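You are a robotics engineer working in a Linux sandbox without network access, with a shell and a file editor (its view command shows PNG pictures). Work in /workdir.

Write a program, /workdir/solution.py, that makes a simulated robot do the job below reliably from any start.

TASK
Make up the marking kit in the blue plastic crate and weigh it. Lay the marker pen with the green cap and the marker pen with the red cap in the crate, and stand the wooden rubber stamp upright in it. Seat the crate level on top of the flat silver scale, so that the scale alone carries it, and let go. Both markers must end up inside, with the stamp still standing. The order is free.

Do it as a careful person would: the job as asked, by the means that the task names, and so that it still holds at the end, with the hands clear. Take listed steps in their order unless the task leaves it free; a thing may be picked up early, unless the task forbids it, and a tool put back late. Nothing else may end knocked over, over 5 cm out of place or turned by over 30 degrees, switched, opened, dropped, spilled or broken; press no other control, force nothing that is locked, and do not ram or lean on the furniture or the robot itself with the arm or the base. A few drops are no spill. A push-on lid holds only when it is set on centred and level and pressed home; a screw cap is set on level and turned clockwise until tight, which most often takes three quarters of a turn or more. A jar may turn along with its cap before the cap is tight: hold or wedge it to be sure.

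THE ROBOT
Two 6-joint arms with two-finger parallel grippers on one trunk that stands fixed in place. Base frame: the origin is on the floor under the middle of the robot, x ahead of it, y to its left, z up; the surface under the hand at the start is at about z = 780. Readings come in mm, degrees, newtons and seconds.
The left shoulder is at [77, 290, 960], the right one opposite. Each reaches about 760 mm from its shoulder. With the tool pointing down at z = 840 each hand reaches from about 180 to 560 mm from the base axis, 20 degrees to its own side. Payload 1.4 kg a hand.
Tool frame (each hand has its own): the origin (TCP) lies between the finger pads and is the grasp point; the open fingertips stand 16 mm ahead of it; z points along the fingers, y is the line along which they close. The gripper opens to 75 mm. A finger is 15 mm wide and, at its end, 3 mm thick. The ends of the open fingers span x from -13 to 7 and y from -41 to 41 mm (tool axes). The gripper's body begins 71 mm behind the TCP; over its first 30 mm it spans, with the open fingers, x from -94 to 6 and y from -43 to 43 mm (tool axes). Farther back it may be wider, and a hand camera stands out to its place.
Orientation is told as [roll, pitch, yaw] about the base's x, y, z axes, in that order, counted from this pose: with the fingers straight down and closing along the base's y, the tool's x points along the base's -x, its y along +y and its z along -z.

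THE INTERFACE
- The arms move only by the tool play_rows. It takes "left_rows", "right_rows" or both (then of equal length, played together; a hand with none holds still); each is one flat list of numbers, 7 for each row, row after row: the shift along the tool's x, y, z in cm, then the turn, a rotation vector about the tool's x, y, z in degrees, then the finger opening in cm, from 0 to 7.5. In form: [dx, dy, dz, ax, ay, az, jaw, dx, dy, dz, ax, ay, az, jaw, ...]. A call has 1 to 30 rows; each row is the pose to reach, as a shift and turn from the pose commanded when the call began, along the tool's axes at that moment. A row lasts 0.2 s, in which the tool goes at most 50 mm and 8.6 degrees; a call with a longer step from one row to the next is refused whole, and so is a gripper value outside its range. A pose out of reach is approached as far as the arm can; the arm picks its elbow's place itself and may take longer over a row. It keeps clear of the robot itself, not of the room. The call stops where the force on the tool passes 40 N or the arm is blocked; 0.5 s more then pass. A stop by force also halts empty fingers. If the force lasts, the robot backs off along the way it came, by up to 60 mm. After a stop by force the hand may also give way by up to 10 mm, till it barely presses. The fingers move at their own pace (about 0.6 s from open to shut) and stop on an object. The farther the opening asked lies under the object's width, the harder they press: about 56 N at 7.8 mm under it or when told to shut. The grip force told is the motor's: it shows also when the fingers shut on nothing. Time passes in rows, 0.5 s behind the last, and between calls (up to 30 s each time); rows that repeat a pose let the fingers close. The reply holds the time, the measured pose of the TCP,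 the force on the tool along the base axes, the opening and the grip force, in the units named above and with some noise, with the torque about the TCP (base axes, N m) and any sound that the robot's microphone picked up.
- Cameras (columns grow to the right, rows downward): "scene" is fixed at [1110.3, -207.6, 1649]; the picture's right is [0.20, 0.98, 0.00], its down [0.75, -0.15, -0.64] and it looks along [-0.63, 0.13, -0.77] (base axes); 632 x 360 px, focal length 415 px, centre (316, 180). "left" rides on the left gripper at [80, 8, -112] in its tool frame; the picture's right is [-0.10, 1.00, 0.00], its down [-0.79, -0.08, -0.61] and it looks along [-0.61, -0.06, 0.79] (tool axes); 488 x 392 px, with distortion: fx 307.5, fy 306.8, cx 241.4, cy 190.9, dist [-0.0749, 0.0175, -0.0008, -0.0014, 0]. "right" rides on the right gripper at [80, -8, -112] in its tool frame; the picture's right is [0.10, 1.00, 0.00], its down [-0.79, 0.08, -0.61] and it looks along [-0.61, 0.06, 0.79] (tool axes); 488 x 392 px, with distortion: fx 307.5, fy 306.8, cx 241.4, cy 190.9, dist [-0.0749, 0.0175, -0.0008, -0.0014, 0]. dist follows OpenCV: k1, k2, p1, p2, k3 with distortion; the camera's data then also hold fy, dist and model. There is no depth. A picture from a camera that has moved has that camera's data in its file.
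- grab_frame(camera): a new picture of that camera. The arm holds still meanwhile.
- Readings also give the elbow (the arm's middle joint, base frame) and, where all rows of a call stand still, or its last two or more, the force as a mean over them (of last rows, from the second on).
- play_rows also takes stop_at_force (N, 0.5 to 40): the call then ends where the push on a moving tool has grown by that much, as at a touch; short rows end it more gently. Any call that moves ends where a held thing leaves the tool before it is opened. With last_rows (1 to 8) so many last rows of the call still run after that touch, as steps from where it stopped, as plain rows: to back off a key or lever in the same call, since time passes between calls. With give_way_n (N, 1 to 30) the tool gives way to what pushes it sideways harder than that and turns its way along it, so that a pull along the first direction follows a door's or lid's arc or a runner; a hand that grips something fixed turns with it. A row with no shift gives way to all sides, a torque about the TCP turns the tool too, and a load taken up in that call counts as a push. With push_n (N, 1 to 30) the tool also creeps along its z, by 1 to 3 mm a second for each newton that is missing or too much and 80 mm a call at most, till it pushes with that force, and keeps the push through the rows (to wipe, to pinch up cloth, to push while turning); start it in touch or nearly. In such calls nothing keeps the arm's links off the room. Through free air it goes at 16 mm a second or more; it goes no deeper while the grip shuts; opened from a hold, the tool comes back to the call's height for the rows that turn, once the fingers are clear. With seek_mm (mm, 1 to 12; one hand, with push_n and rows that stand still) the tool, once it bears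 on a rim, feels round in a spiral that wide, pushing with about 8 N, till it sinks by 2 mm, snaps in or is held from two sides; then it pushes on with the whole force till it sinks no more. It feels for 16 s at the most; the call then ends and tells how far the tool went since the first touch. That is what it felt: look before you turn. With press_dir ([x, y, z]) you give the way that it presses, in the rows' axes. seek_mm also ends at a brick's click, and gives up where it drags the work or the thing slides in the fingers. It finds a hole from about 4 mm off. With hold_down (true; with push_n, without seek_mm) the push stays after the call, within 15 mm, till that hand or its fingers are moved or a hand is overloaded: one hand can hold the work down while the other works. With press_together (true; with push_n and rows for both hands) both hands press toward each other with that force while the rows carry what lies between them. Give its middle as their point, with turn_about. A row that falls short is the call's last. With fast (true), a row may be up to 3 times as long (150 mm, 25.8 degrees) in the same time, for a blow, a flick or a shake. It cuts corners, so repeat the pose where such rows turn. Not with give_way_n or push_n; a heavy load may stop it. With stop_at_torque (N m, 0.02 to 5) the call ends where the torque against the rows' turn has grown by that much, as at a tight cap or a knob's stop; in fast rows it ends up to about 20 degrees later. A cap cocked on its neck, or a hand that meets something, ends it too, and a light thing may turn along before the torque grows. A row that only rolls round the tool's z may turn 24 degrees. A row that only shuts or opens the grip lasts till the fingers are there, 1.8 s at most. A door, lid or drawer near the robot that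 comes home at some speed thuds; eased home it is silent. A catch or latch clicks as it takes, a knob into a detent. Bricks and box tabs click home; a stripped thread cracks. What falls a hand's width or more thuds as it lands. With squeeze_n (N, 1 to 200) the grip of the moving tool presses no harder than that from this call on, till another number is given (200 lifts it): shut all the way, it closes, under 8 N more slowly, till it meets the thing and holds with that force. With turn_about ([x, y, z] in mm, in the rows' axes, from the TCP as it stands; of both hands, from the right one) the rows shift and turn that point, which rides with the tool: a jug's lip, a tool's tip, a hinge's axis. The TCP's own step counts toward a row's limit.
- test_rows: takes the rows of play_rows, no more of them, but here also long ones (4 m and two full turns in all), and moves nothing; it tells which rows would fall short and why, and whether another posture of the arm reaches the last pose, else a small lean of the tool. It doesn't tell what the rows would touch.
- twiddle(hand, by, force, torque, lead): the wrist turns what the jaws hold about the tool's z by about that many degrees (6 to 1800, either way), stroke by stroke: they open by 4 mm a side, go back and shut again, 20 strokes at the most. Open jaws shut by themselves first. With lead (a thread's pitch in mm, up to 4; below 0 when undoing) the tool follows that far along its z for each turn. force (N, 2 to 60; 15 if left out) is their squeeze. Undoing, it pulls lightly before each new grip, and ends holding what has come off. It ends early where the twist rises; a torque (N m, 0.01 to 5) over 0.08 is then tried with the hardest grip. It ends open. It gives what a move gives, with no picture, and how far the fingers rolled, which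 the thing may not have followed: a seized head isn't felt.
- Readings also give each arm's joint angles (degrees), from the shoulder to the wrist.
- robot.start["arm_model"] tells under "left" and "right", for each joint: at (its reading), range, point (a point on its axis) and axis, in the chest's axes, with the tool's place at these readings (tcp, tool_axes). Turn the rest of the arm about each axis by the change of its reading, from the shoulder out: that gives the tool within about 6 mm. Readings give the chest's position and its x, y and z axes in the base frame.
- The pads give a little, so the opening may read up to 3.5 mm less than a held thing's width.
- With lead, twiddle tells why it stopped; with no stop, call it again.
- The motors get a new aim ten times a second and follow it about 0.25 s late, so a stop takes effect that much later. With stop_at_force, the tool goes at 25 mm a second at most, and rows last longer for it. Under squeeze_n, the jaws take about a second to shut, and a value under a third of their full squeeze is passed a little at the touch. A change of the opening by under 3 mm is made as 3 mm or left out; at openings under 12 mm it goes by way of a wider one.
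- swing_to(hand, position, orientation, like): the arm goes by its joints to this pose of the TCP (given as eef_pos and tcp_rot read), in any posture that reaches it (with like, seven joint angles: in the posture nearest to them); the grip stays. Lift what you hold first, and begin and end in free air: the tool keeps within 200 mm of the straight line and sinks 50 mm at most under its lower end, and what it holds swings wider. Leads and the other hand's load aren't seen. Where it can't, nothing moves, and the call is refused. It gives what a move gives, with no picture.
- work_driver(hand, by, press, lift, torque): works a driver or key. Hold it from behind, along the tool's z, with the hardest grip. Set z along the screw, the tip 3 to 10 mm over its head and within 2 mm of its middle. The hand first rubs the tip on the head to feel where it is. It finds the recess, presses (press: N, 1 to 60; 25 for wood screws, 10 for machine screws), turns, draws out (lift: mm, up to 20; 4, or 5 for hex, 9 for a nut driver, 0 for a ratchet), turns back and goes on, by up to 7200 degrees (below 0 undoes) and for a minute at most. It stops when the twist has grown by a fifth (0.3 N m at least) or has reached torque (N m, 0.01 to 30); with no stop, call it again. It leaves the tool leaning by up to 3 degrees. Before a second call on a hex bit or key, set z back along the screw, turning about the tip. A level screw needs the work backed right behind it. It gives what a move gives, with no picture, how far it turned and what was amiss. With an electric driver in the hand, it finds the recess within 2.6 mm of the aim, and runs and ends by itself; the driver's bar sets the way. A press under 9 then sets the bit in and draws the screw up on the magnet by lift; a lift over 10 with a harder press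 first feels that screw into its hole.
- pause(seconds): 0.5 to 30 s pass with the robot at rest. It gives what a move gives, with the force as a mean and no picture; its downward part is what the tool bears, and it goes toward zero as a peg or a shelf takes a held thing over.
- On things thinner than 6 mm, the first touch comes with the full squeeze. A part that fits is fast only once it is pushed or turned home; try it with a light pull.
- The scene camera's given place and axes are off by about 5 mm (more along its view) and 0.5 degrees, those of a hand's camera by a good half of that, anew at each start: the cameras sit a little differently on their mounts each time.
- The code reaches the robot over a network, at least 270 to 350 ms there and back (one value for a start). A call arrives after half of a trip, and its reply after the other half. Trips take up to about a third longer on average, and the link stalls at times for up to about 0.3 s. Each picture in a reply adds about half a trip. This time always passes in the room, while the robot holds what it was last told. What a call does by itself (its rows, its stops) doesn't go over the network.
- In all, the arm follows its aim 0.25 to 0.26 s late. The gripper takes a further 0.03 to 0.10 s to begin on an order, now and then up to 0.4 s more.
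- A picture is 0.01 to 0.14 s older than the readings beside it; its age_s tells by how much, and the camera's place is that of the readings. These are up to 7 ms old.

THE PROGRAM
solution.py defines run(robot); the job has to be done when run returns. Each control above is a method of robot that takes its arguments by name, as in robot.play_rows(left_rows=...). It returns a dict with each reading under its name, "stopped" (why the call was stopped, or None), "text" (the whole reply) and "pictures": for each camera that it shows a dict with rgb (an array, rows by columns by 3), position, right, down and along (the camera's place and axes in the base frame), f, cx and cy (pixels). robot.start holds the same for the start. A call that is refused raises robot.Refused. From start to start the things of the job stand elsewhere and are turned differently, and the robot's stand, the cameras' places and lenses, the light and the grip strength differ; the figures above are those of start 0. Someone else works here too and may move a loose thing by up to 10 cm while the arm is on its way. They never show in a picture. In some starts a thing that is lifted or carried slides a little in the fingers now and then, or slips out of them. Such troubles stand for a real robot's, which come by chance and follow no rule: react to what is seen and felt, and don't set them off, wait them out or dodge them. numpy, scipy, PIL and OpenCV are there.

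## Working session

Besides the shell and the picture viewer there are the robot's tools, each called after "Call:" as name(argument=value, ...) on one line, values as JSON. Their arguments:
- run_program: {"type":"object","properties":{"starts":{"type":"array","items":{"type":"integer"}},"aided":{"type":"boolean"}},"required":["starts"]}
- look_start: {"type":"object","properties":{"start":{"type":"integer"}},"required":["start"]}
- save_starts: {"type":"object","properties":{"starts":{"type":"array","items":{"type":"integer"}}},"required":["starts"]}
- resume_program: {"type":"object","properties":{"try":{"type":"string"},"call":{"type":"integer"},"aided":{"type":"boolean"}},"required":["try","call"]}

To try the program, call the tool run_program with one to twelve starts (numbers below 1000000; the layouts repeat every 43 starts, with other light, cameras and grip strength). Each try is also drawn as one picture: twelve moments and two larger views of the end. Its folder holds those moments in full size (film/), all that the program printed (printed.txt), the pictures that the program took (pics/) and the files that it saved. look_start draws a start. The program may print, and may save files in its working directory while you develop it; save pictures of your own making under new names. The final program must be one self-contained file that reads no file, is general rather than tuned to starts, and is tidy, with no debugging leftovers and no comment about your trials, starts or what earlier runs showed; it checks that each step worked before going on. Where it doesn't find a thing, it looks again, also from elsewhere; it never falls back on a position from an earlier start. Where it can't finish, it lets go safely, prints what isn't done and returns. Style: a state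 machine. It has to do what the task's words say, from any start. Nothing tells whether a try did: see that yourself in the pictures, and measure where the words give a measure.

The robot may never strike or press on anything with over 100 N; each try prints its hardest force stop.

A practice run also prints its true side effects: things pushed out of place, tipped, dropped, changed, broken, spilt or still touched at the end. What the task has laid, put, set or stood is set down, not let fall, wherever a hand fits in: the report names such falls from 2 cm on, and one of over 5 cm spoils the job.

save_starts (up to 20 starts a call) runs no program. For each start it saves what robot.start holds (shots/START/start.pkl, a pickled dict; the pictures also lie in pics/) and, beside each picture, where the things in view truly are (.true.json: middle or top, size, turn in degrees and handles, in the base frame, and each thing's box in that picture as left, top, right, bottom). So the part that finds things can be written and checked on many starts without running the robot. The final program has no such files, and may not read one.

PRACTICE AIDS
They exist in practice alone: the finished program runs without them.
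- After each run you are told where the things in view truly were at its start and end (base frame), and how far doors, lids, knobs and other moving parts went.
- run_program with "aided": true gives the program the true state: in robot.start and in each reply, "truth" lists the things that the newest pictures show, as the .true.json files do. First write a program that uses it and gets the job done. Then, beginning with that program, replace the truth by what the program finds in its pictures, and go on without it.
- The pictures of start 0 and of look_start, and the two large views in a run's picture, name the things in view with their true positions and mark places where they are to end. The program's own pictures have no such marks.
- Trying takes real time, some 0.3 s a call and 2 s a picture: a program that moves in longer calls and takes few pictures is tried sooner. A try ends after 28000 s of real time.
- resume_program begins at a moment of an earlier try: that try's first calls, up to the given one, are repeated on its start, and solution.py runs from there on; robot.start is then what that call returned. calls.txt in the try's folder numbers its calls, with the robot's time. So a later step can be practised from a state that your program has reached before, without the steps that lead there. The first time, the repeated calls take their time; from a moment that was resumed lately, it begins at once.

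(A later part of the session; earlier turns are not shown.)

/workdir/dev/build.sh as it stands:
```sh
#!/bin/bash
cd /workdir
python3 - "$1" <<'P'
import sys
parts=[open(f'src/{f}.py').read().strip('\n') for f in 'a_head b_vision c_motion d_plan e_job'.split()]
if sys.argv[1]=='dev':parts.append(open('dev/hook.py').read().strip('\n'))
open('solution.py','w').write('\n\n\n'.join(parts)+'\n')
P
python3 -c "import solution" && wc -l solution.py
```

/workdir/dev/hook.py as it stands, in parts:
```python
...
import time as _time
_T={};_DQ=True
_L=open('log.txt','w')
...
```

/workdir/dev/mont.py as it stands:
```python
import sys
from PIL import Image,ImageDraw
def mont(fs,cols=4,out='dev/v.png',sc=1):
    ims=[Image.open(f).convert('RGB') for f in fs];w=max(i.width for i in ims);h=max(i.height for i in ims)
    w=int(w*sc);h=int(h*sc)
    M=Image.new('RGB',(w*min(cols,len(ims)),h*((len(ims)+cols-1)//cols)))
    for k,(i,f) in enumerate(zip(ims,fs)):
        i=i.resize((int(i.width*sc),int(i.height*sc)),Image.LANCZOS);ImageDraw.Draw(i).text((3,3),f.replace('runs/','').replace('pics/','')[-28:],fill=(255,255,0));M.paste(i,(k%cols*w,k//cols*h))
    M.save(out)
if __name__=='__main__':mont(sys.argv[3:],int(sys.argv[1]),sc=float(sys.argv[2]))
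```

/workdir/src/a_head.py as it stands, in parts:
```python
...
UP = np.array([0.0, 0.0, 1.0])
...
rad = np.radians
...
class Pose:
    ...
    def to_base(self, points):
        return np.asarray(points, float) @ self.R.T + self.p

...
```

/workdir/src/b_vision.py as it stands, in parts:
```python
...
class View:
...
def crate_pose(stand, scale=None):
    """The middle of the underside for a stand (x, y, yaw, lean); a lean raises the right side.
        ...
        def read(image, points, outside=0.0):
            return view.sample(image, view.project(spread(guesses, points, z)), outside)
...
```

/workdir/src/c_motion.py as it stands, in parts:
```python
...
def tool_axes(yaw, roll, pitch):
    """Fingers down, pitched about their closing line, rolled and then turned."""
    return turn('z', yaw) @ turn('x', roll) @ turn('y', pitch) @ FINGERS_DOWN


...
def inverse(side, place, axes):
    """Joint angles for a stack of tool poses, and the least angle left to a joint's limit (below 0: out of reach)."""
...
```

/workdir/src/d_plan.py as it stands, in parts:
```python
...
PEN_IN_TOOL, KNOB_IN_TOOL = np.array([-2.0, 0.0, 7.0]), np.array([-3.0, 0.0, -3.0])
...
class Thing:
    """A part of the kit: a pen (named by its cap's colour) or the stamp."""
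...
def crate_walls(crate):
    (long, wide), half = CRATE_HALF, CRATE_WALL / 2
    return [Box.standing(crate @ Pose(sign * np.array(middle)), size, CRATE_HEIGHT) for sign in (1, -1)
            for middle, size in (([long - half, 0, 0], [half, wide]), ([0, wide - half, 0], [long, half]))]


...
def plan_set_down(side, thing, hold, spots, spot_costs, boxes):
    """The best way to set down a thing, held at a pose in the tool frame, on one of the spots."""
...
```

Call:
run_program(starts=[4], aided=true)

```text
start 4: the program ran to its end; ended at 233 s after 106 calls; force stops 0; side effects: none; picture: runs/008_start4/film.png
truly, at the start (base frame, mm): marker pen middle [351.0, -249.0, 789.0], turned -99.0 degrees; route crate top [608.0, 0.0, 792.0], turned 0.0 degrees; marker pen middle [635.0, 300.0, 789.0], turned -25.0 degrees; rubber stamp middle [417.0, 218.0, 819.0], turned -175.0 degrees; plastic crate middle [608.0, 0.0, 865.0], turned 0.0 degrees; kitchen scale middle [608.0, -270.0, 789.0], turned 90.0 degrees
truly, at the end (base frame, mm): marker pen middle [539.0, -229.0, 819.0], turned -73.0 degrees; route crate top [594.0, -268.0, 810.0], turned 2.0 degrees; marker pen middle [498.0, -286.0, 820.0], turned -88.0 degrees; rubber stamp middle [599.0, -202.0, 849.0], turned -46.0 degrees; plastic crate middle [594.0, -268.0, 883.0], turned 2.0 degrees; kitchen scale middle [608.0, -270.0, 789.0], turned 90.0 degrees
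truly, parts that move: print key slides from 0 (shut) to 3 (open) mm: -0 at the start, -0 to -0 on the way, -0 at the end; printer lid turns from 0 (shut) to 105 (open) degrees: -0 at the start, -0 to -0 on the way, -0 at the end; kitchen scale tare button slides from 0 (shut) to 2 (open) mm: -0 at the start, -0 to 2 on the way, 2 at the end
Done: the kit is in the crate, and the crate on the scale.
calls 106 pics 31 clock 231.9 setbacks 0
```

```bash
cd /workdir; grep -v "pic \|fit_plate" runs/008_start4/log.txt | cut -c1-130 | sed -n '7,200p' | sed 's/^ *//' | awk 'NR<=52 || NR>=104'; python3 dev/mont.py 3 1 runs/007_start4/pics/{009_right,035_left,039_left,057_left,068_left,107_right}.png
```

```text
spot green 0.67 [361 -239 789] yaw -93 up 1.0 err [10 10] 6 | true [351 -249 789] tilt 0
spot red 0.80 [645 306 789] yaw -27 up 1.0 err [10 6] -2 | true [635 300 789] tilt 0
spot stamp 0.66 [429 221 780] yaw -7 up 1.0 err [12 3] -12 | true [417 218 819] tilt 0
choose #5 t=10 
pick #5 t=10 green
plan cost 1.2 tilt 8 into=True tool [361 -238 796]
#6 r n=2 at [213 -429 1065] off [-1 0 0] [-0 0 -0] dq [0.3 0.2 -0.2 0.4 0.4 0.1] F [2 -0 2] w 50.0
#7 r n=14 at [361 -250 869] off [1 -2 3] [-0 -0 0] dq [-0.3 -0.6 -0.2 0.3 0.2 -0.4] F [0 -1 1] w 50.0
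spot green 0.93 [347 -254 789] yaw -97 up 1.0 err [-4 -5] 2 | true [351 -249 789] tilt 0
#9 r n=3 at [348 -253 828] off [2 1 3] [-0 -0 1] dq [0.4 -0.4 -0.5 0.4 0.2 -0.2] F [-0 0 2] w 50.0
nudge miss [1.3 3.7 -0.1]
spot green 0.97 [349 -255 789] yaw -98 up 1.0 err [-2 -6] 1 | true [351 -249 789] tilt 0
#11 r n=2 at [348 -257 813] off [1 1 3] [-0 -0 0] dq [0.2 -0.6 -0.2 0.4 0.2 0.0] F [-1 1 1] w 50.0
nudge miss [-0.7 -0.8 -0.1]
#12 r n=4 at [350 -255 796] off [2 -1 6] [-0 -1 -0] dq [-0.0 -1.2 -0.3 0.9 0.2 0.0] F [-2 -1 6] w 50.0
nudge miss [0.8 -1.6 2.8]
#13 r n=4 at [351 -255 796] off [3 -1 6] [-0 -1 -0] dq [-0.1 -1.0 -0.4 0.7 0.0 -0.1] F [0 -1 4] w 16.4
#14 r n=7 at [347 -260 846] off [-3 1 -4] [0 1 -0] dq [0.3 0.7 0.3 -0.1 0.1 0.3] F [0 1 -2] w 16.4
carry #14 t=33 
#15 r n=23 at [554 28 1031] off [-2 -2 4] [-0 -0 0] dq [-0.1 -0.8 0.4 0.3 0.0 -0.3] F [-6 -3 -2] w 16.4
crate [612.4 6.0 -1.1 0.0] err [4 6 0] -1.1 tilt 0
held: model [-2 0 6] true [11 -0 5] tilt 36
#17 r n=6 at [551 27 858] off [-0 -0 6] [0 -0 0] dq [0.0 -0.6 -0.2 0.5 0.0 -0.1] F [-12 -7 -1] w 16.4
set_down #17 t=41 
plan cost 1.1 tilt 19 at [-59 20 21]
#18 r n=4 at [553 28 823] off [1 0 8] [0 -1 0] dq [-0.0 -0.8 -0.2 0.3 0.1 -0.1] F [-6 -2 2] w 16.4
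nudge miss [1.7 0.2 1.6]
#19 r n=4 at [551 28 809] off [2 0 10] [0 -1 0] dq [-0.1 -1.2 0.4 -0.1 0.0 -0.2] F [-10 -6 1] w 16.4
nudge miss [0.1 0.0 2.0]
#20 r n=2 at [558 31 814] off [9 3 14] [1 -2 -0] dq [-0.1 -1.1 -0.3 -1.2 0.1 -0.0] F [-5 -2 2] w 41.6
#21 r n=6 at [557 28 846] off [-2 -2 -13] [-1 1 -0] dq [-0.1 1.1 0.4 -0.3 0.1 0.0] F [-6 -4 -1] w 41.6
spot green 0.92 [555 30 801] yaw -72 up 1.0 err [0 -10] 3 | true [555 40 801] tilt 18
survey #22 t=48 
#24 r n=34 at [217 -431 1066] off [3 -2 1] [-0 -0 -0] dq [0.2 0.6 -0.5 -0.4 0.1 0.3] F [3 -1 3] w 41.6
crate [612.3 6.0 -1.1 0.0] err [4 6 0] -1.1 tilt 0
spot red 0.80 [645 307 789] yaw -27 up 1.0 err [10 7] -2 | true [635 300 789] tilt 0
spot stamp 0.63 [435 223 780] yaw 172 up 1.0 err [18 5] -13 | true [417 218 819] tilt 0
choose #26 t=59 
pick #26 t=59 red
plan cost 3.8 tilt 24 into=True tool [641 308 795]
#27 l n=2 at [214 429 1064] off [-0 -0 -0] [-0 0 0] dq [-0.0 0.2 -0.1 0.2 -0.1 -0.2] F [-0 -1 0] w 50.0
#28 l n=21 at [614 315 866] off [0 2 7] [0 -1 0] dq [0.2 -1.2 1.0 -0.7 -0.2 -0.1] F [-14 1 -1] w 50.0
spot red 0.94 [649 297 789] yaw -25 up 1.0 err [14 -3] -0 | true [635 300 789] tilt 0
#30 l n=3 at [632 300 822] off [1 1 5] [-0 -1 -0] dq [0.2 -1.1 1.1 -0.6 0.2 0.3] F [-13 0 0] w 50.0
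nudge miss [0.1 -0.8 -1.5]
spot red 0.92 [649 297 789] yaw -26 up 1.0 err [14 -3] -1 | true [635 300 789] tilt 0
#32 l n=2 at [638 300 810] off [0 1 5] [-0 -0 -0] dq [0.2 -0.5 -0.2 0.4 0.4 0.4] F [-9 1 0] w 50.0
nudge miss [-0.3 -0.3 0.1]
#33 l n=4 at [643 300 801] off [-1 2 14] [-0 -0 -0] dq [0.2 -1.6 -0.0 1.5 0.3 0.3] F [-8 0 5] w 50.0
nudge miss [-1.6 0.8 9.1]
#34 l n=4 at [647 298 799] off [2 0 13] [-0 -1 0] dq [0.0 -1.4 0.1 0.3 0.0 -0.1] F [-6 -0 3] w 16.6
#35 l n=7 at [627 300 839] off [-2 -1 -11] [-0 1 0] dq [-0.1 1.3 -0.4 0.2 -0.0 -0.1] F [0 0 -2] w 16.6
crate [613.4 5.9 -1.1 0.0] err [5 6 0] -1.1 tilt 0
choose #69 t=162 
grip_crate #69 t=162 
goal [607 -257 0 0]
plan_crate_grip 1.1 [-90 -144 145] tilt 30
#70 r n=2 at [214 -430 1064] off [0 -0 -1] [0 -0 -0] dq [-0.1 -0.0 0.2 -0.2 -0.1 0.1] F [-1 -1 0] w 74.4
#71 r n=20 at [498 -128 994] off [-4 -2 2] [-0 0 0] dq [-0.1 -0.8 0.8 0.4 -0.3 -0.3] F [-8 -4 -3] w 74.4
crate [613.4 5.9 -1.1 0.0] err [5 6 0] -1.1 tilt 0
fit_rim [0.0 -11.8 0.0] 2.3 0.88
#74 r n=4 at [511 -145 968] off [-1 1 -3] [-0 0 -0] dq [0.2 0.2 0.2 -0.1 0.3 0.2] F [4 3 2] w 74.4
nudge miss [3.8 3.0 -4.1]
#75 r n=4 at [516 -148 951] off [-0 1 6] [0 -1 -0] dq [0.2 -0.5 -0.5 0.4 0.3 0.4] F [5 2 3] w 74.4
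nudge miss [0.6 0.2 9.0]
#76 r n=4 at [519 -148 922] off [-1 1 4] [-0 -0 -0] dq [0.3 -0.4 -0.1 0.4 0.3 0.3] F [-4 -2 -0] w 74.4
nudge miss [-1.2 -0.3 -2.8]
#77 r n=4 at [520 -146 922] off [-0 3 4] [1 -0 -1] dq [0.0 -0.4 -0.1 0.1 -0.6 1.2] F [-1 -1 1] w 10.0
crate [614.7 5.9 -0.9 0.0] err [7 6 0] -0.9 tilt 0
raise_crate #78 t=180 
#79 r n=13 at [521 -116 970] off [0 4 -3] [3 0 -1] dq [-0.4 -0.5 1.4 -1.4 -2.2 1.2] F [-7 -6 -5] w 10.0
crate [617.9 6.6 0.1 11.0] err [9 4 3] 0.1 tilt 10 scale [608 -270] stamp 10
#81 r n=2 at [521 -114 972] off [0 5 -8] [2 1 -0] dq [-0.2 -0.1 1.7 -1.7 -2.0 1.2] F [-7 -4 -7] w 10.0
crate [616.1 8.4 0.6 11.0] err [7 5 2] 0.6 tilt 10 scale [608 -270] stamp 10
draw_crate #82 t=186 
#83 r n=10 at [523 -173 966] off [5 21 -18] [4 1 1] dq [0.9 2.2 0.1 -2.2 -3.6 1.2] F [6 5 -3] w 10.0
crate [614.6 -41.3 2.3 11.0] err [8 7 5] 0.3 tilt 9 scale [608 -270] stamp 9
#85 r n=10 at [518 -253 974] off [3 16 -21] [3 2 2] dq [0.8 2.5 0.3 -0.9 -3.2 0.1] F [7 4 -5] w 10.0
crate [606.7 -125.5 1.8 11.0] err [3 7 1] 0.8 tilt 10 scale [608 -270] stamp 10
#87 r n=10 at [515 -329 974] off [-1 17 -21] [3 3 3] dq [1.0 1.9 1.0 -0.1 -3.1 -0.3] F [6 3 -4] w 10.0
crate [605.3 -199.3 -0.6 10.4] err [4 10 -0] -1.6 tilt 10 scale [608 -270] stamp 10
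#89 r n=8 at [510 -386 975] off [-7 21 -21] [3 3 3] dq [1.4 0.9 2.0 1.0 -3.0 -0.8] F [-6 3 -9] w 10.0
crate [595.2 -251.5 0.7 8.1] err [2 6 -1] -1.3 tilt 8 scale [608 -270] stamp 8
lower_crate #90 t=199 
#91 r n=14 at [510 -412 948] off [-8 17 -12] [2 3 3] dq [1.2 0.6 1.0 2.0 -1.8 -1.5] F [-6 5 -5] w 10.0
crate [594.1 -257.8 1.9 0.0] err [1 8 -3] -0.1 tilt 1 scale [608 -270] stamp 1
#93 r n=3 at [510 -414 944] off [-8 15 -9] [2 3 3] dq [0.6 0.7 0.1 2.8 -2.6 -1.7] F [-4 1 -2] w 10.0
crate [594.6 -261.3 2.0 0.0] err [2 6 -2] 0.0 tilt 1 scale [608 -270] stamp 1
#95 r n=4 at [510 -412 942] off [1 2 -2] [0 -0 1] dq [0.1 -0.1 0.5 -0.6 -0.6 -0.4] F [3 -2 -0] w 10.0
#96 r n=2 at [510 -413 942] off [1 1 -2] [0 -0 1] dq [-0.0 0.0 0.4 -0.5 -0.7 -0.7] F [0 -0 -0] w 74.8
#97 r n=7 at [496 -415 1004] off [1 1 -7] [0 1 -0] dq [0.1 1.0 -0.1 0.0 0.0 0.2] F [-3 2 -3] w 74.8
survey #97 t=212 
#98 r n=14 at [216 -430 1065] off [2 -1 1] [-0 -0 0] dq [0.1 -0.0 -0.0 -0.6 -0.1 -0.2] F [1 1 0] w 74.8
crate [598.4 -260.9 1.9 0.0] err [4 7 0] -0.1 tilt 0
choose #100 t=217 
check_kit #100 t=217 
spot green 0.47 [545 -225 819] yaw -71 up 1.0 err [6 4] 2 | true [539 -229 819] tilt 18
spot red 0.81 [504 -277 819] yaw -88 up 1.0 err [6 9] -0 | true [498 -286 820] tilt 36
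spot stamp 0.49 [604 -195 810] yaw 162 up 1.0 err [5 7] 28 | true [599 -202 849] tilt 0
#102 r n=19 at [572 -224 947] off [-0 -2 8] [-0 -1 -0] dq [-0.1 -1.3 0.7 -0.4 0.3 -0.0] F [2 -1 4] w 74.8
spot stamp 0.86 [593 -206 810] yaw 136 up 1.0 err [-6 -4] 2 | true [599 -202 849] tilt 0
survey #103 t=226 
#104 r n=19 at [217 -431 1068] off [3 -2 3] [-0 -1 0] dq [-0.1 0.6 -1.0 -0.2 -0.3 -0.0] F [2 0 2] w 74.8
crate [597.5 -260.9 1.9 0.0] err [4 7 0] -0.1 tilt 0
choose #106 t=232 
finish #106 t=232 
```

View /workdir/dev/v.png

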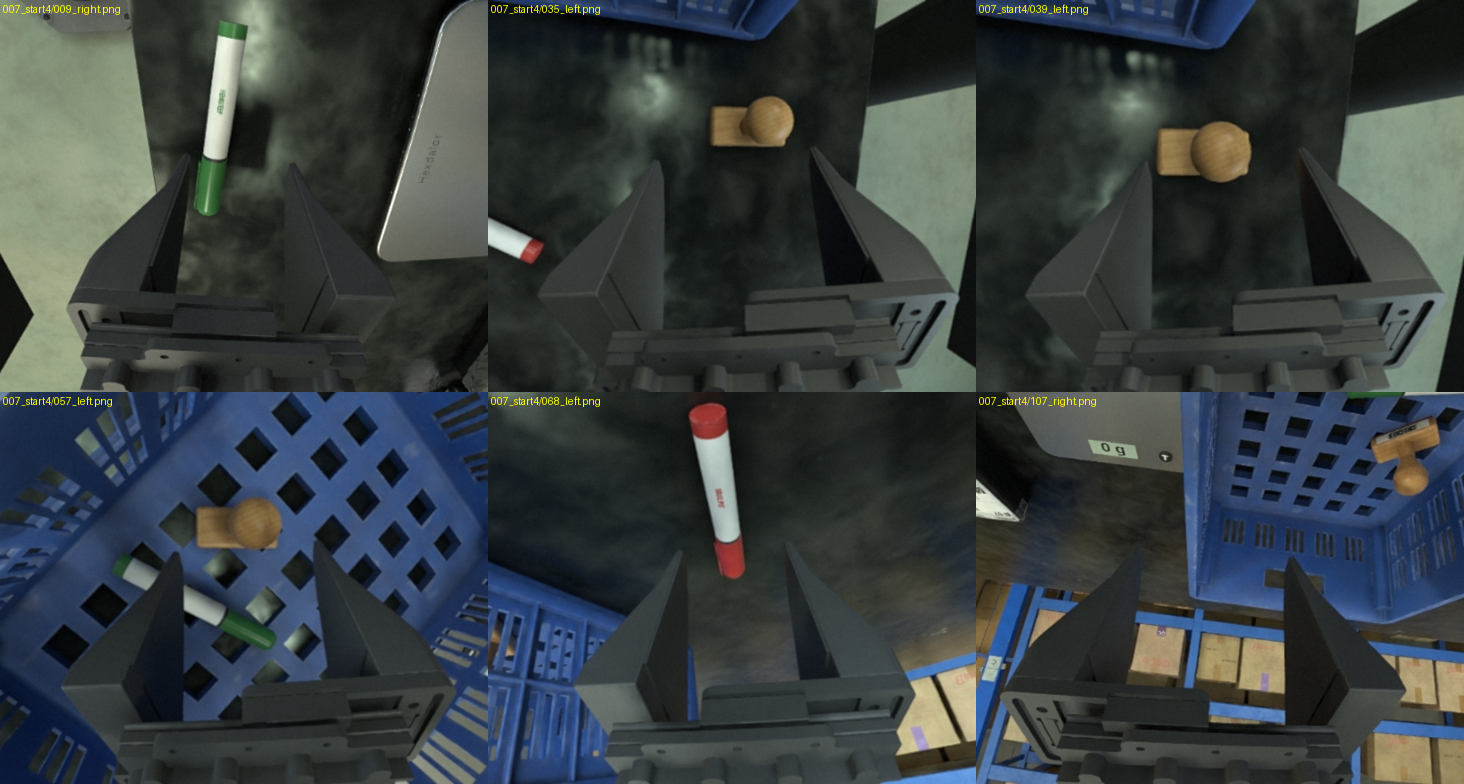

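```bash
cd /workdir; sed -i 's/_DQ=True/_DQ=False/' dev/hook.py; dev/build.sh dev; cat > dev/s.sh <<'E'
#!/bin/bash
# short summary of logs: dev/s.sh runs/009*
for d in "$@"; do echo "== $d"; grep -E "^[a-z]|!!|STOPPED|plan cost|thud|sound" $d/log.txt | grep -vE "^(choose|survey|begin|carry|draw_crate|lower_crate|raise_crate)" | sed -E 's/ t=[0-9]+//; s/^ +//; s/plan cost/c/; s/into=True tool//; s/into=False tool/RELAY/' | tr '\n' ';' | cut -c1-1500; echo; done
E
chmod +x dev/s.sh
```

```text
1455 solution.py
```

Call:
run_program(starts=[0,2,3,10], aided=true)

```text
start 0: the program ran to its end; ended at 396 s after 168 calls; force stops 0; side effects: none; picture: runs/009_start0/film.png
truly, at the start (base frame, mm): marker pen middle [373.0, -314.0, 789.0], turned 159.0 degrees; route crate top [616.0, -50.0, 792.0], turned 0.0 degrees; marker pen middle [564.0, 260.0, 789.0], turned -67.0 degrees; rubber stamp middle [397.0, 147.0, 819.0], turned -112.0 degrees; plastic crate middle [616.0, -50.0, 865.0], turned 0.0 degrees; kitchen scale middle [610.0, -350.0, 789.0], turned -92.0 degrees; kitchen scale tare button middle [517.0, -414.0, 799.0], slid to -0.0 (shut 0.0, open 2.0)
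truly, at the end (base frame, mm): marker pen middle [549.0, -322.0, 818.0], turned 105.0 degrees; route crate top [596.0, -321.0, 810.0], turned 0.0 degrees; marker pen middle [493.0, -349.0, 820.0], turned -87.0 degrees; rubber stamp middle [404.0, 191.0, 819.0], turned -86.0 degrees; plastic crate middle [596.0, -321.0, 883.0], turned 0.0 degrees; kitchen scale middle [610.0, -350.0, 789.0], turned -92.0 degrees
truly, parts that move: kitchen scale tare button slides from 0 (shut) to 2 (open) mm: -0 at the start, -0 to -0 on the way, -0 at the end; print key slides from 0 (shut) to 3 (open) mm: -0 at the start, -0 to -0 on the way, -0 at the end; printer lid turns from 0 (shut) to 105 (open) degrees: -0 at the start, -0 to -0 on the way, -0 at the end
Setback in rake: the stamp is out of reach
Setback in rake: the stamp is out of reach
Setback in rake: the stamp is out of reach
Setback in rake: the stamp is out of reach
Setback in rake: the stamp is out of reach
Not done: the stamp is not standing in the crate
calls 168 pics 48 clock 391.2 setbacks 5

start 2: the program ran to its end; ended at 742 s after 311 calls; force stops 1, the hardest at 40 N; side effects: marker on the floor; route crate is still touched; picture: runs/009_start2/film.png
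truly, at the start (base frame, mm): marker pen middle [405.0, -177.0, 789.0], turned -104.0 degrees; route crate top [560.0, 190.0, 792.0], turned 0.0 degrees; marker pen middle [600.0, 420.0, 789.0], turned 0.0 degrees; rubber stamp middle [486.0, 388.0, 819.0], turned 3.0 degrees; plastic crate middle [560.0, 190.0, 865.0], turned 0.0 degrees; kitchen scale middle [591.0, -108.0, 789.0], turned -82.0 degrees; kitchen scale tare button middle [511.0, -188.0, 799.0], slid to -0.0 (shut 0.0, open 2.0)
truly, at the end (base frame, mm): route crate top [357.0, -87.0, 826.0], turned -1.0 degrees; marker pen middle [302.0, -23.0, 817.0], turned 25.0 degrees; rubber stamp middle [284.0, 23.0, 838.0], turned 141.0 degrees; plastic crate middle [356.0, -70.0, 897.0], turned -1.0 degrees; kitchen scale middle [591.0, -108.0, 789.0], turned -82.0 degrees
truly, parts that move: kitchen scale tare button slides from 0 (shut) to 2 (open) mm: -0 at the start, -0 to 2 on the way, -0 at the end; print key slides from 0 (shut) to 3 (open) mm: -0 at the start, -0 to -0 on the way, -0 at the end; printer lid turns from 0 (shut) to 105 (open) degrees: -0 at the start, -0 to -0 on the way, -0 at the end; left charging contact slides from 0 (shut) to 2 (open) mm: -0 at the start, -0 to -0 on the way, -0 at the end
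Setback in search: the green marker is not to be found
Setback in search: the green marker is not to be found
Setback in draw_crate: the crate is not in sight
Setback in grip_crate: the fingers did not get the wall of the crate (0 mm)
Setback in lower_crate: the right arm was stopped: stopped in row 15 (right hand): the force on the tool passed its limit at 40 N (the readings are from after the stop); the commanded pose is now the measured one
Not done: the green marker is not lying in the crate
calls 311 pics 102 clock 741.8 setbacks 5

start 3: the program ran to its end; ended at 254 s after 110 calls; force stops 0; side effects: none; picture: runs/009_start3/film.png
truly, at the start (base frame, mm): marker pen middle [423.0, -257.0, 789.0], turned -44.0 degrees; route crate top [576.0, 2.0, 792.0], turned 0.0 degrees; marker pen middle [772.0, 311.0, 789.0], turned -79.0 degrees; rubber stamp middle [426.0, 348.0, 819.0], turned 111.0 degrees; plastic crate middle [576.0, 2.0, 865.0], turned 0.0 degrees; kitchen scale middle [671.0, -290.0, 789.0], turned 89.0 degrees
truly, at the end (base frame, mm): marker pen middle [623.0, -313.0, 818.0], turned 133.0 degrees; route crate top [658.0, -282.0, 810.0], turned 2.0 degrees; marker pen middle [552.0, -299.0, 818.0], turned -77.0 degrees; rubber stamp middle [648.0, -231.0, 849.0], turned 79.0 degrees; plastic crate middle [657.0, -282.0, 883.0], turned 2.0 degrees; kitchen scale middle [671.0, -290.0, 789.0], turned 89.0 degrees
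truly, parts that move: kitchen scale tare button slides from 0 (shut) to 2 (open) mm: -0 at the start, -0 to 2 on the way, 2 at the end; print key slides from 0 (shut) to 3 (open) mm: -0 at the start, -0 to -0 on the way, -0 at the end; printer lid turns from 0 (shut) to 105 (open) degrees: -0 at the start, -0 to -0 on the way, -0 at the end
Done: the kit is in the crate, and the crate on the scale.
calls 110 pics 31 clock 249.5 setbacks 0

start 10: the program ran to its end; ended at 415 s after 187 calls; force stops 0; side effects: none; picture: runs/009_start10/film.png
truly, at the start (base frame, mm): marker pen middle [503.0, -394.0, 789.0], turned 111.0 degrees; route crate top [726.0, 15.0, 792.0], turned -170.0 degrees; marker pen middle [691.0, 248.0, 789.0], turned 24.0 degrees; rubber stamp middle [694.0, 349.0, 819.0], turned -27.0 degrees; plastic crate middle [726.0, 15.0, 865.0], turned -170.0 degrees; kitchen scale middle [768.0, -288.0, 789.0], turned 90.0 degrees
truly, at the end (base frame, mm): marker pen middle [656.0, -267.0, 819.0], turned 108.0 degrees; route crate top [739.0, -284.0, 810.0], turned 179.0 degrees; marker pen middle [613.0, -305.0, 818.0], turned -82.0 degrees; rubber stamp middle [739.0, -289.0, 849.0], turned -49.0 degrees; plastic crate middle [739.0, -284.0, 883.0], turned 179.0 degrees; kitchen scale middle [768.0, -288.0, 789.0], turned 90.0 degrees
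truly, parts that move: kitchen scale tare button slides from 0 (shut) to 2 (open) mm: -0 at the start, -0 to 2 on the way, 2 at the end
Done: the kit is in the crate, and the crate on the scale.
calls 187 pics 56 clock 409.9 setbacks 0
```

```bash
cd /workdir; dev/s.sh runs/009*
```

```text
== runs/009_start0
search #5 stamp;pick #7 green;c 0.8 tilt 0  [370 -315 796];set_down #21 ;c 0.8 tilt 9 at [-60 0 21];pick #29 red;c 4.2 tilt 7 RELAY [562 264 796];set_down #39 ;c 0.0 tilt 0 at [-184 419 9];pick #47 red;c 4.0 tilt 0 RELAY [426 371 796];pick #50 red;c 4.6 tilt 10 RELAY [464 324 796];set_down #60 ;c 0.0 tilt 8 at [-184 389 9];pick #68 stamp;c 4.7 tilt 13 RELAY [394 148 839];set_down #78 ;c 0.2 tilt 13 at [-213 239 0];pick #86 stamp;c 4.4 tilt 8 RELAY [403 182 838];set_down #96 ;c 0.0 tilt 8 at [-213 239 0];pick #104 red;c 4.9 tilt 31  [426 343 794];set_down #116 ;c 3.7 tilt 31 at [-100 -40 21];rake #125 stamp;!! Setback('the stamp is out of reach');recover #125 ;rake #127 stamp;!! Setback('the stamp is out of reach');recover #127 ;rake #129 stamp;!! Setback('the stamp is out of reach');recover #129 ;rake #131 stamp;!! Setback('the stamp is out of reach');recover #131 ;rake #133 stamp;!! Setback('the stamp is out of reach');recover #133 ;grip_crate #135 ;check_kit #166 ;finish #168 ;

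== runs/009_start10
grip_crate #5 ;pick #26 green;c 1.2 tilt 10  [496 -412 796];set_down #38 ;c 0.9 tilt 12 at [-80 20 21];pick #46 stamp;c 2.8 tilt 26  [692 344 839];set_down #58 ;c 0.6 tilt 26 at [0 0 12];pick #67 red;c 7.2 tilt 38 RELAY [680 236 793];pick #72 red;c 8.4 tilt 40 RELAY [707 251 793];set_down #82 ;c 0.8 tilt 37 at [-80 268 9];pick #90 red;c 4.8 tilt 8 RELAY [496 291 796];set_down #100 ;c 0.8 tilt 8 at [-80 298 9];pick #108 red;c 8.1 tilt 24  [529 298 795];set_down #120 ;c 5.2 tilt 22 at [-120 -20 21];grip_crate #129 ;grip_crate #160 ;check_kit #185 ;finish #187 ;

== runs/009_start2
pick #5 red;c 2.9 tilt 23  [597 418 795];set_down #17 ;c 0.3 tilt 23 at [-20 20 21];pick #25 green;c 4.3 tilt 8 RELAY [410 -178 796];set_down #35 ;c 0.2 tilt 12 at [-146 -418 9];pick #43 green;c 4.6 tilt 7 RELAY [426 -214 796];pick #48 green;c 4.3 tilt 7 RELAY [410 -153 796];set_down #59 ;c 0.1 tilt 9 at [-146 -418 9];pick #67 stamp;c 5.2 tilt 30  [494 384 840];set_down #80 ;c 0.9 tilt 30 at [-60 80 12];rake #88 green;#92 ['heard: thud, thud'];search #96 green;!! Setback('the green marker is not to be found');recover #120 ;search #125 green;!! Setback('the green marker is not to be found');recover #149 ;grip_crate #154 ;grip_crate #189 ;!! Setback('the crate is not in sight');recover #214 ;check_kit #220 ;grip_crate #226 ;!! Setback('the fingers did not get the wall of the crate (0 mm)');recover #234 ;grip_crate #240 ;grip_crate #273 ;#299 STOPPED stopped in row 15 (right hand): the force on the tool passed its limit at 40 N (the readings are from after the stop); the commanded pose is now the measured one;!! Setback('the right arm was stopped: stopped in row 15 (right hand): the force on the tool passed its limit at 40 N (the readings are from after the stop); the commanded pose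 is now the measured one');recover #299 ;check_kit #305 ;finish #311 ;

== runs/009_start3
pick #5 green;c 0.6 tilt 8  [407 -268 796];set_down #18 ;c 0.6 tilt 12 at [-21 -19 21];pick #27 stamp;c 1.9 tilt 21  [419 334 839];set_down #39 ;c 1.3 tilt 21 at [1 61 12];rake #48 red;pick #56 red;c 3.4 tilt 26  [652 257 795];set_down #68 ;c 1.3 tilt 22 at [-100 -20 21];grip_crate #77 ;check_kit #108 ;finish #110 ;
```

```bash
cd /workdir; grep -v "pic \|nudge" runs/009_start2/log.txt | sed 's/^ *//' | awk '/grip_crate #154/{f=1} /check_kit #220/{f=0} f' | cut -c1-120 | grep -v "^#.* r n" | head -60; grep -A45 "grip_crate #129" runs/009_start10/log.txt | grep -E "crate|goal" | cut -c1-120 | head -0;  grep -v "pic \|nudge" runs/009_start10/log.txt | sed 's/^ *//' | awk '/grip_crate #129/{f=1} /check_kit/{f=0} f' | cut -c1-120 | grep -v "^#.* r n"
```

```text
grip_crate #154 t=427 
goal [588 -82 0 0]
plan_crate_grip 1.5 [-100 -144 145] tilt 55
crate [562.3 190.9 0.1 0.0] err [2 1 0] 0.1 tilt 0
fit_rim [0.0 2.1 0.0] -2.0 0.59
crate [565.0 195.7 0.9 0.0] err [1 -3 -1] 0.9 tilt 0
raise_crate #163 t=448 
crate [570.4 197.6 0.4 11.0] err [5 -5 2] 1.4 tilt 10 scale [591 -108] stamp 10
crate [569.5 198.2 0.1 11.0] err [4 -6 2] 1.1 tilt 10 scale [591 -108] stamp 10
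draw_crate #167 t=453 
crate [566.2 148.8 2.0 11.0] err [4 -4 3] 1.0 tilt 10 scale [591 -108] stamp 10
crate [570.2 71.8 1.7 11.0] err [-0 -2 0] 0.7 tilt 11 scale [591 -108] stamp 11
crate [581.2 -2.6 -2.0 11.0] err [1 3 -1] -2.0 tilt 11 scale [591 -108] stamp 11
crate [575.5 -62.9 2.4 8.2] err [-1 3 -0] -1.6 tilt 9 scale [591 -108] stamp 9
crate [579.0 -74.6 2.6 8.1] err [-0 4 -1] -1.4 tilt 8 scale [591 -108] stamp 8
lower_crate #177 t=470 
crate [579.4 -88.3 2.8 0.0] err [-4 1 -5] -0.2 tilt 2 scale [591 -108] stamp 2
crate [581.9 -88.4 2.5 0.0] err [-1 2 -3] -0.5 tilt 1 scale [591 -108] stamp 1
crate [580.5 -89.9 3.1 0.0] err [-2 1 -2] 0.1 tilt 1 scale [591 -108] stamp 1
survey #186 t=485 
crate [582.5 -88.0 2.7 0.0] err [-0 3 0] -0.4 tilt 0
fit_plate [329 -87 780] -68 0.48 true [591 -108 789]
fit_plate [348 -434 780] 0 0.25
spot green 0.00 | true [146 -296 8] tilt 54
choose #189 t=490 
grip_crate #189 t=490 
goal [329 -77 0 0]
plan_crate_grip 0.4 [-50 -144 145] tilt 25
crate [582.5 -88.0 2.7 0.0] err [-0 3 0] -0.4 tilt 0
fit_rim [0.0 -1.6 0.0] -1.8 0.88
crate [582.4 -88.0 2.7 0.0] err [-1 2 0] -0.3 tilt 0
raise_crate #198 t=508 
crate [585.4 -81.0 2.2 11.0] err [3 6 2] -1.8 tilt 12 scale [591 -108] stamp 12
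crate [585.6 -81.1 2.4 11.0] err [3 5 2] -1.6 tilt 13 scale [591 -108] stamp 13
draw_crate #202 t=513 
crate [535.0 -73.9 -2.0 11.0] err [7 9 9] -2.0 tilt 12 scale [591 -108] stamp 12
crate [453.7 -86.3 0.4 11.0] err [5 7 6] -1.6 tilt 15 scale [591 -108] stamp 15
crate [377.9 -89.9 0.2 10.1] err [7 5 6] -1.8 tilt 15 scale [591 -108] stamp 15
crate [352.5 -97.0 -3.4 8.2] err [-1 -1 -1] -2.4 tilt 16 scale [591 -108] stamp 16
crate [343.9 -100.5 -4.2 8.2] err [-7 -6 -5] -3.2 tilt 19 scale [591 -108] stamp 19
!! Setback('the crate is not in sight')
recover #214 t=532 
survey #215 t=534 
crate [351.4 -33.6 -6.1 0.0] err [-12 -10 -12] -2.1 tilt 13
fit_plate [590 -105 780] 7 0.45 true [591 -108 789]
spot green 0.00 | true [146 -296 8] tilt 54
choose #220 t=550 
grip_crate #129 t=307 
goal [742 -284 0 0]
plan_crate_grip 1.3 [-100 -144 145] tilt 45
crate [598.4 -0.1 -1.6 0.0] err [-5 -9 0] 0.4 tilt 0
fit_rim [0.0 0.2 0.0] -2.5 0.88
crate [598.8 -2.6 -1.6 0.0] err [-3 -9 0] -0.6 tilt 0
raise_crate #138 t=326 
crate [602.4 -4.7 -0.2 11.0] err [-2 -13 5] 1.8 tilt 9 scale [768 -288] stamp 9
crate [601.0 -4.5 -0.6 11.0] err [-1 -13 4] 1.4 tilt 9 scale [768 -288] stamp 9
draw_crate #142 t=332 
crate [618.1 -37.6 5.4 11.0] err [-1 -12 6] 1.4 tilt 8 scale [768 -288] stamp 8
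crate [657.9 -114.8 -0.0 11.0] err [-1 -7 3] -0.0 tilt 10 scale [768 -288] stamp 10
crate [686.9 -173.0 1.4 11.0] err [1 -6 4] 0.4 tilt 9 scale [768 -288] stamp 9
crate [714.8 -232.8 2.8 10.1] err [-1 -9 2] -0.2 tilt 9 scale [768 -288] stamp 9
crate [749.8 -288.7 -0.4 8.1] err [-1 -6 1] -0.4 tilt 6 scale [768 -288] stamp 6
lower_crate #152 t=349 
crate [756.1 -309.5 -3.0 0.0] err [-1 -9 -2] 0.0 tilt 1 scale [768 -288] stamp 1
survey #157 t=359 
crate [758.5 -309.4 -2.9 0.0] err [0 -9 0] 0.1 tilt 0
fit_plate [869 -270 780] 88 0.30 true [768 -288 789]
choose #160 t=367 
grip_crate #160 t=367 
goal [742 -284 0 0]
plan_crate_grip 1.3 [-100 -144 145] tilt 45
crate [759.1 -309.1 -2.7 0.0] err [1 -9 0] 0.3 tilt 0
fit_rim [0.0 3.3 0.0] 1.5 0.80
crate [756.1 -310.7 -1.6 0.0] err [-1 -8 0] -0.6 tilt 0
raise_crate #169 t=384 
crate [762.2 -308.6 -0.8 9.3] err [5 -1 8] 0.2 tilt 5 scale [768 -288] stamp 5
crate [759.9 -309.5 -1.6 9.4] err [2 -6 4] -0.6 tilt 8 scale [768 -288] stamp 8
draw_crate #173 t=390 
crate [748.6 -293.3 -1.6 8.2] err [3 -6 2] -0.6 tilt 7 scale [768 -288] stamp 7
lower_crate #175 t=392 
crate [736.9 -291.2 -1.5 0.0] err [-3 -8 -2] -0.5 tilt 1 scale [768 -288] stamp 1
crate [737.8 -292.0 -1.8 0.0] err [-1 -8 -1] -0.8 tilt 0 scale [768 -288] stamp 0
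survey #182 t=404 
crate [738.1 -292.9 -1.9 0.0] err [-1 -9 0] -0.9 tilt 0
fit_plate [848 -252 780] 88 0.31 true [768 -288 789]
choose #185 t=410 
```

View /workdir/runs/009_start2/film.png

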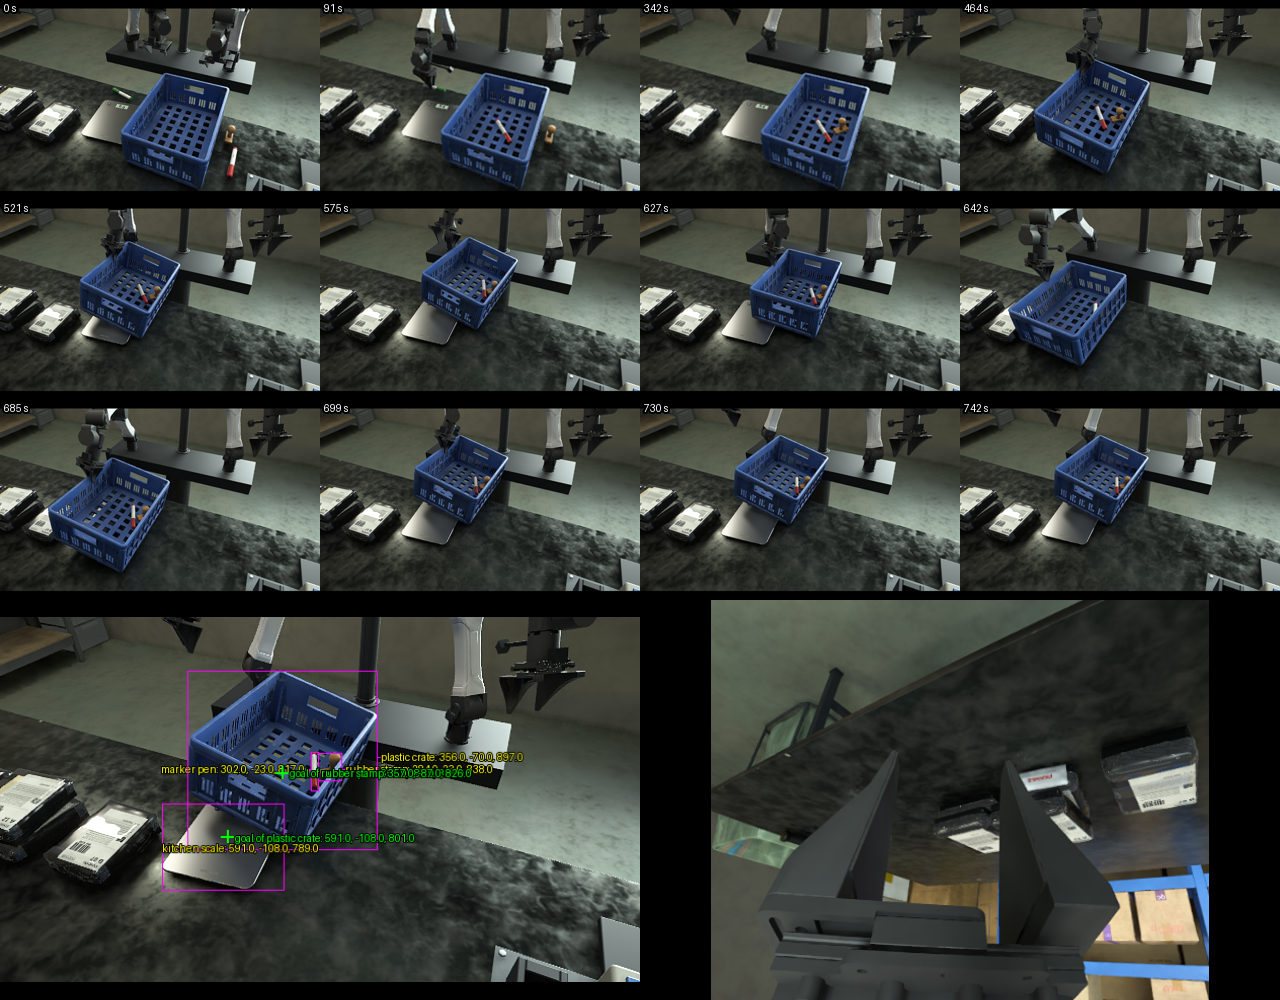

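Call:
save_starts(starts=[43,44,45,46,47,48,49,50,51,52,53,54,55,56,57,58,59,60,61,62])

```text
shots/43: start.pkl, pics/000_scene.true.json, pics/000_right.true.json, pics/000_left.true.json
shots/44: start.pkl, pics/000_scene.true.json, pics/000_right.true.json, pics/000_left.true.json
shots/45: start.pkl, pics/000_scene.true.json, pics/000_right.true.json, pics/000_left.true.json
shots/46: start.pkl, pics/000_scene.true.json, pics/000_right.true.json, pics/000_left.true.json
shots/47: start.pkl, pics/000_scene.true.json, pics/000_right.true.json, pics/000_left.true.json
shots/48: start.pkl, pics/000_scene.true.json, pics/000_right.true.json, pics/000_left.true.json
shots/49: start.pkl, pics/000_scene.true.json, pics/000_right.true.json, pics/000_left.true.json
shots/50: start.pkl, pics/000_scene.true.json, pics/000_right.true.json, pics/000_left.true.json
shots/51: start.pkl, pics/000_scene.true.json, pics/000_right.true.json, pics/000_left.true.json
shots/52: start.pkl, pics/000_scene.true.json, pics/000_right.true.json, pics/000_left.true.json
shots/53: start.pkl, pics/000_scene.true.json, pics/000_right.true.json, pics/000_left.true.json
shots/54: start.pkl, pics/000_scene.true.json, pics/000_right.true.json, pics/000_left.true.json
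shots/55: start.pkl, pics/000_scene.true.json, pics/000_right.true.json, pics/000_left.true.json
shots/56: start.pkl, pics/000_scene.true.json, pics/000_right.true.json, pics/000_left.true.json
shots/57: start.pkl, pics/000_scene.true.json, pics/000_right.true.json, pics/000_left.true.json
shots/58: start.pkl, pics/000_scene.true.json, pics/000_right.true.json, pics/000_left.true.json
shots/59: start.pkl, pics/000_scene.true.json, pics/000_right.true.json, pics/000_left.true.json
shots/60: start.pkl, pics/000_scene.true.json, pics/000_right.true.json, pics/000_left.true.json
shots/61: start.pkl, pics/000_scene.true.json, pics/000_right.true.json, pics/000_left.true.json
shots/62: start.pkl, pics/000_scene.true.json, pics/000_right.true.json, pics/000_left.true.json
```

Call:
save_starts(starts=[63,64,65,66,67,68,69,70,71,72,86,88,91,93,94,96,97,98,100,104])

```text
shots/63: start.pkl, pics/000_scene.true.json, pics/000_right.true.json, pics/000_left.true.json
shots/64: start.pkl, pics/000_scene.true.json, pics/000_right.true.json, pics/000_left.true.json
shots/65: start.pkl, pics/000_scene.true.json, pics/000_right.true.json, pics/000_left.true.json
shots/66: start.pkl, pics/000_scene.true.json, pics/000_right.true.json, pics/000_left.true.json
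shots/67: start.pkl, pics/000_scene.true.json, pics/000_right.true.json, pics/000_left.true.json
shots/68: start.pkl, pics/000_scene.true.json, pics/000_right.true.json, pics/000_left.true.json
shots/69: start.pkl, pics/000_scene.true.json, pics/000_right.true.json, pics/000_left.true.json
shots/70: start.pkl, pics/000_scene.true.json, pics/000_right.true.json, pics/000_left.true.json
shots/71: start.pkl, pics/000_scene.true.json, pics/000_right.true.json, pics/000_left.true.json
shots/72: start.pkl, pics/000_scene.true.json, pics/000_right.true.json, pics/000_left.true.json
shots/86: start.pkl, pics/000_scene.true.json, pics/000_right.true.json, pics/000_left.true.json
shots/88: start.pkl, pics/000_scene.true.json, pics/000_right.true.json, pics/000_left.true.json
shots/91: start.pkl, pics/000_scene.true.json, pics/000_right.true.json, pics/000_left.true.json
shots/93: start.pkl, pics/000_scene.true.json, pics/000_right.true.json, pics/000_left.true.json
shots/94: start.pkl, pics/000_scene.true.json, pics/000_right.true.json, pics/000_left.true.json
shots/96: start.pkl, pics/000_scene.true.json, pics/000_right.true.json, pics/000_left.true.json
shots/97: start.pkl, pics/000_scene.true.json, pics/000_right.true.json, pics/000_left.true.json
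shots/98: start.pkl, pics/000_scene.true.json, pics/000_right.true.json, pics/000_left.true.json
shots/100: start.pkl, pics/000_scene.true.json, pics/000_right.true.json, pics/000_left.true.json
shots/104: start.pkl, pics/000_scene.true.json, pics/000_right.true.json, pics/000_left.true.json
```

```bash
cd /workdir; cat > dev/t.py <<'E'
exec(open('dev/vis0.py').read())
for f in 'a_head b_vision c_motion d_plan'.split():exec(open(f'src/{f}.py').read())
np.set_printoptions(linewidth=200)
def cmap(side,cx,cy,name,pitch):
    crate=crate_pose([cx,cy,0,0]);t=Thing(name);boxes=crate_walls(crate)
    tool=Pose(np.zeros(3),tool_axes(0,0,rad(pitch)))
    hold=tool.inverse()@(Pose(tool.to_base(PEN_IN_TOOL)) if t.is_pen else Pose(tool.to_base(KNOB_IN_TOOL)-61*UP))
    out=[]
    for x in range(40,-141,-30):
        row=''
        for y in range(100,-101,-40):
            c=plan_set_down(side,t,hold,crate.to_base([[x,y,12]]),np.zeros(1),boxes).cost
            row+='%5.1f'%c if np.isfinite(c) else '    -'
        out.append(row)
    return out
for side,cx,cy,name in[('left',616,-50,'stamp'),('left',616,-50,'red'),('right',560,190,'green')]:
    print(side,cx,cy,name);m=[cmap(side,cx,cy,name,p) for p in(0,-15,-30,-42)]
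    for r in zip(*m):print(' |'.join(r))
E
python3 dev/t.py
```

```text
left 616 -50 stamp
    -    -    -    -    -    - |    -    -    -    -    -    - |    -    -    -    -    -    - |    -    -    -    -    -    -
    -    -    -    -    -    - |    -    -    -    -    -    - |    -    -    -    -    -    - |    -    -    -    -    -    -
    -    -    -    -    -    - |    -    -    -    -    -    - |    -    -    -    -    -    - |    -    -    -    -    -    -
    -    -    -    -    -    - |    -    -    -    -    -    - |    -    -    -    -    -    - |    -    -    -    -    -    -
    -    -    -    -    -    - |    -    -    -    -    -    - |    -    -    -    -    -    - |    -    -    -    -    -    -
    -    -    -    -    -    - |    -    -    -    -    -    - |    -    -    -    -    -    - |    -    -    -    -    -    -
    -    -    -    -    -    - |    -    -    -    -    -    - |    -    -    -    -    -    - |    -    -    -    -    -    -
left 616 -50 red
    -    -    -    -    -    - |    -    -    -    -    -    - |    -    -    -    -    -    - |    -    -  5.4    -    -    -
    -    -    -    -    -    - |    -    -    -    -    -    - |    -    -  4.3    -    -    - |    -  1.5  1.1  3.7    -    -
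    -    -    -    -    -    - |    -    -  4.4    -    -    - |    -    -  3.1    -    -    - |    -  3.8  2.4  0.9  4.6    -
    -    -    -  2.8    -    - |    -    -  3.6  2.8    -    - |    -    -  5.2  2.4  3.7    - |    -    -    -  2.0  2.1    -
    -    -    -  3.6    -    - |    -    -  4.0    -    -    - |    -    -    -  3.0  4.4    - |    -    -    -    -  2.1    -
    -    -    -    -    -    - |    -    -    -    -    -    - |    -    -    -    -    -    - |    -    -    -    -  2.7    -
    -    -    -    -    -    - |    -    -    -    -    -    - |    -    -    -    -    -    - |    -    -    -    -    -    -
right 560 190 green
    -    -    -    -    -    - |    -    -    -    -    -    - |    -    -    -    -    -    - |    -    -    -    -    -    -
    -    -    -    -    -    - |    -    -    -    -    -    - |    -    -    -    -    -    - |    -    -    -    -    -    -
    -    -    -    -    -    - |    -    -    -    -    -    - |    -    -    -    -    -    - |    -    -    -    -    -    -
    -    -    -    -    -    - |    -    -    -    -    -    - |    -    -    -    -    -    - |    -    -    -    -    -    -
    -    -    -    -    -    - |    -    -    -    -    -    - |    -    -    -    -    -    - |    -    -    -    -    -    -
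    -    -    -    -    -    - |    -    -    -    -    -    - |    -    -    -    -    -    - |    -    -    -    -    -    -
    -    -    -    -    -    - |    -    -    -    -    -    - |    -    -    -    -    -    - |    -    -    -    -    -    -
```

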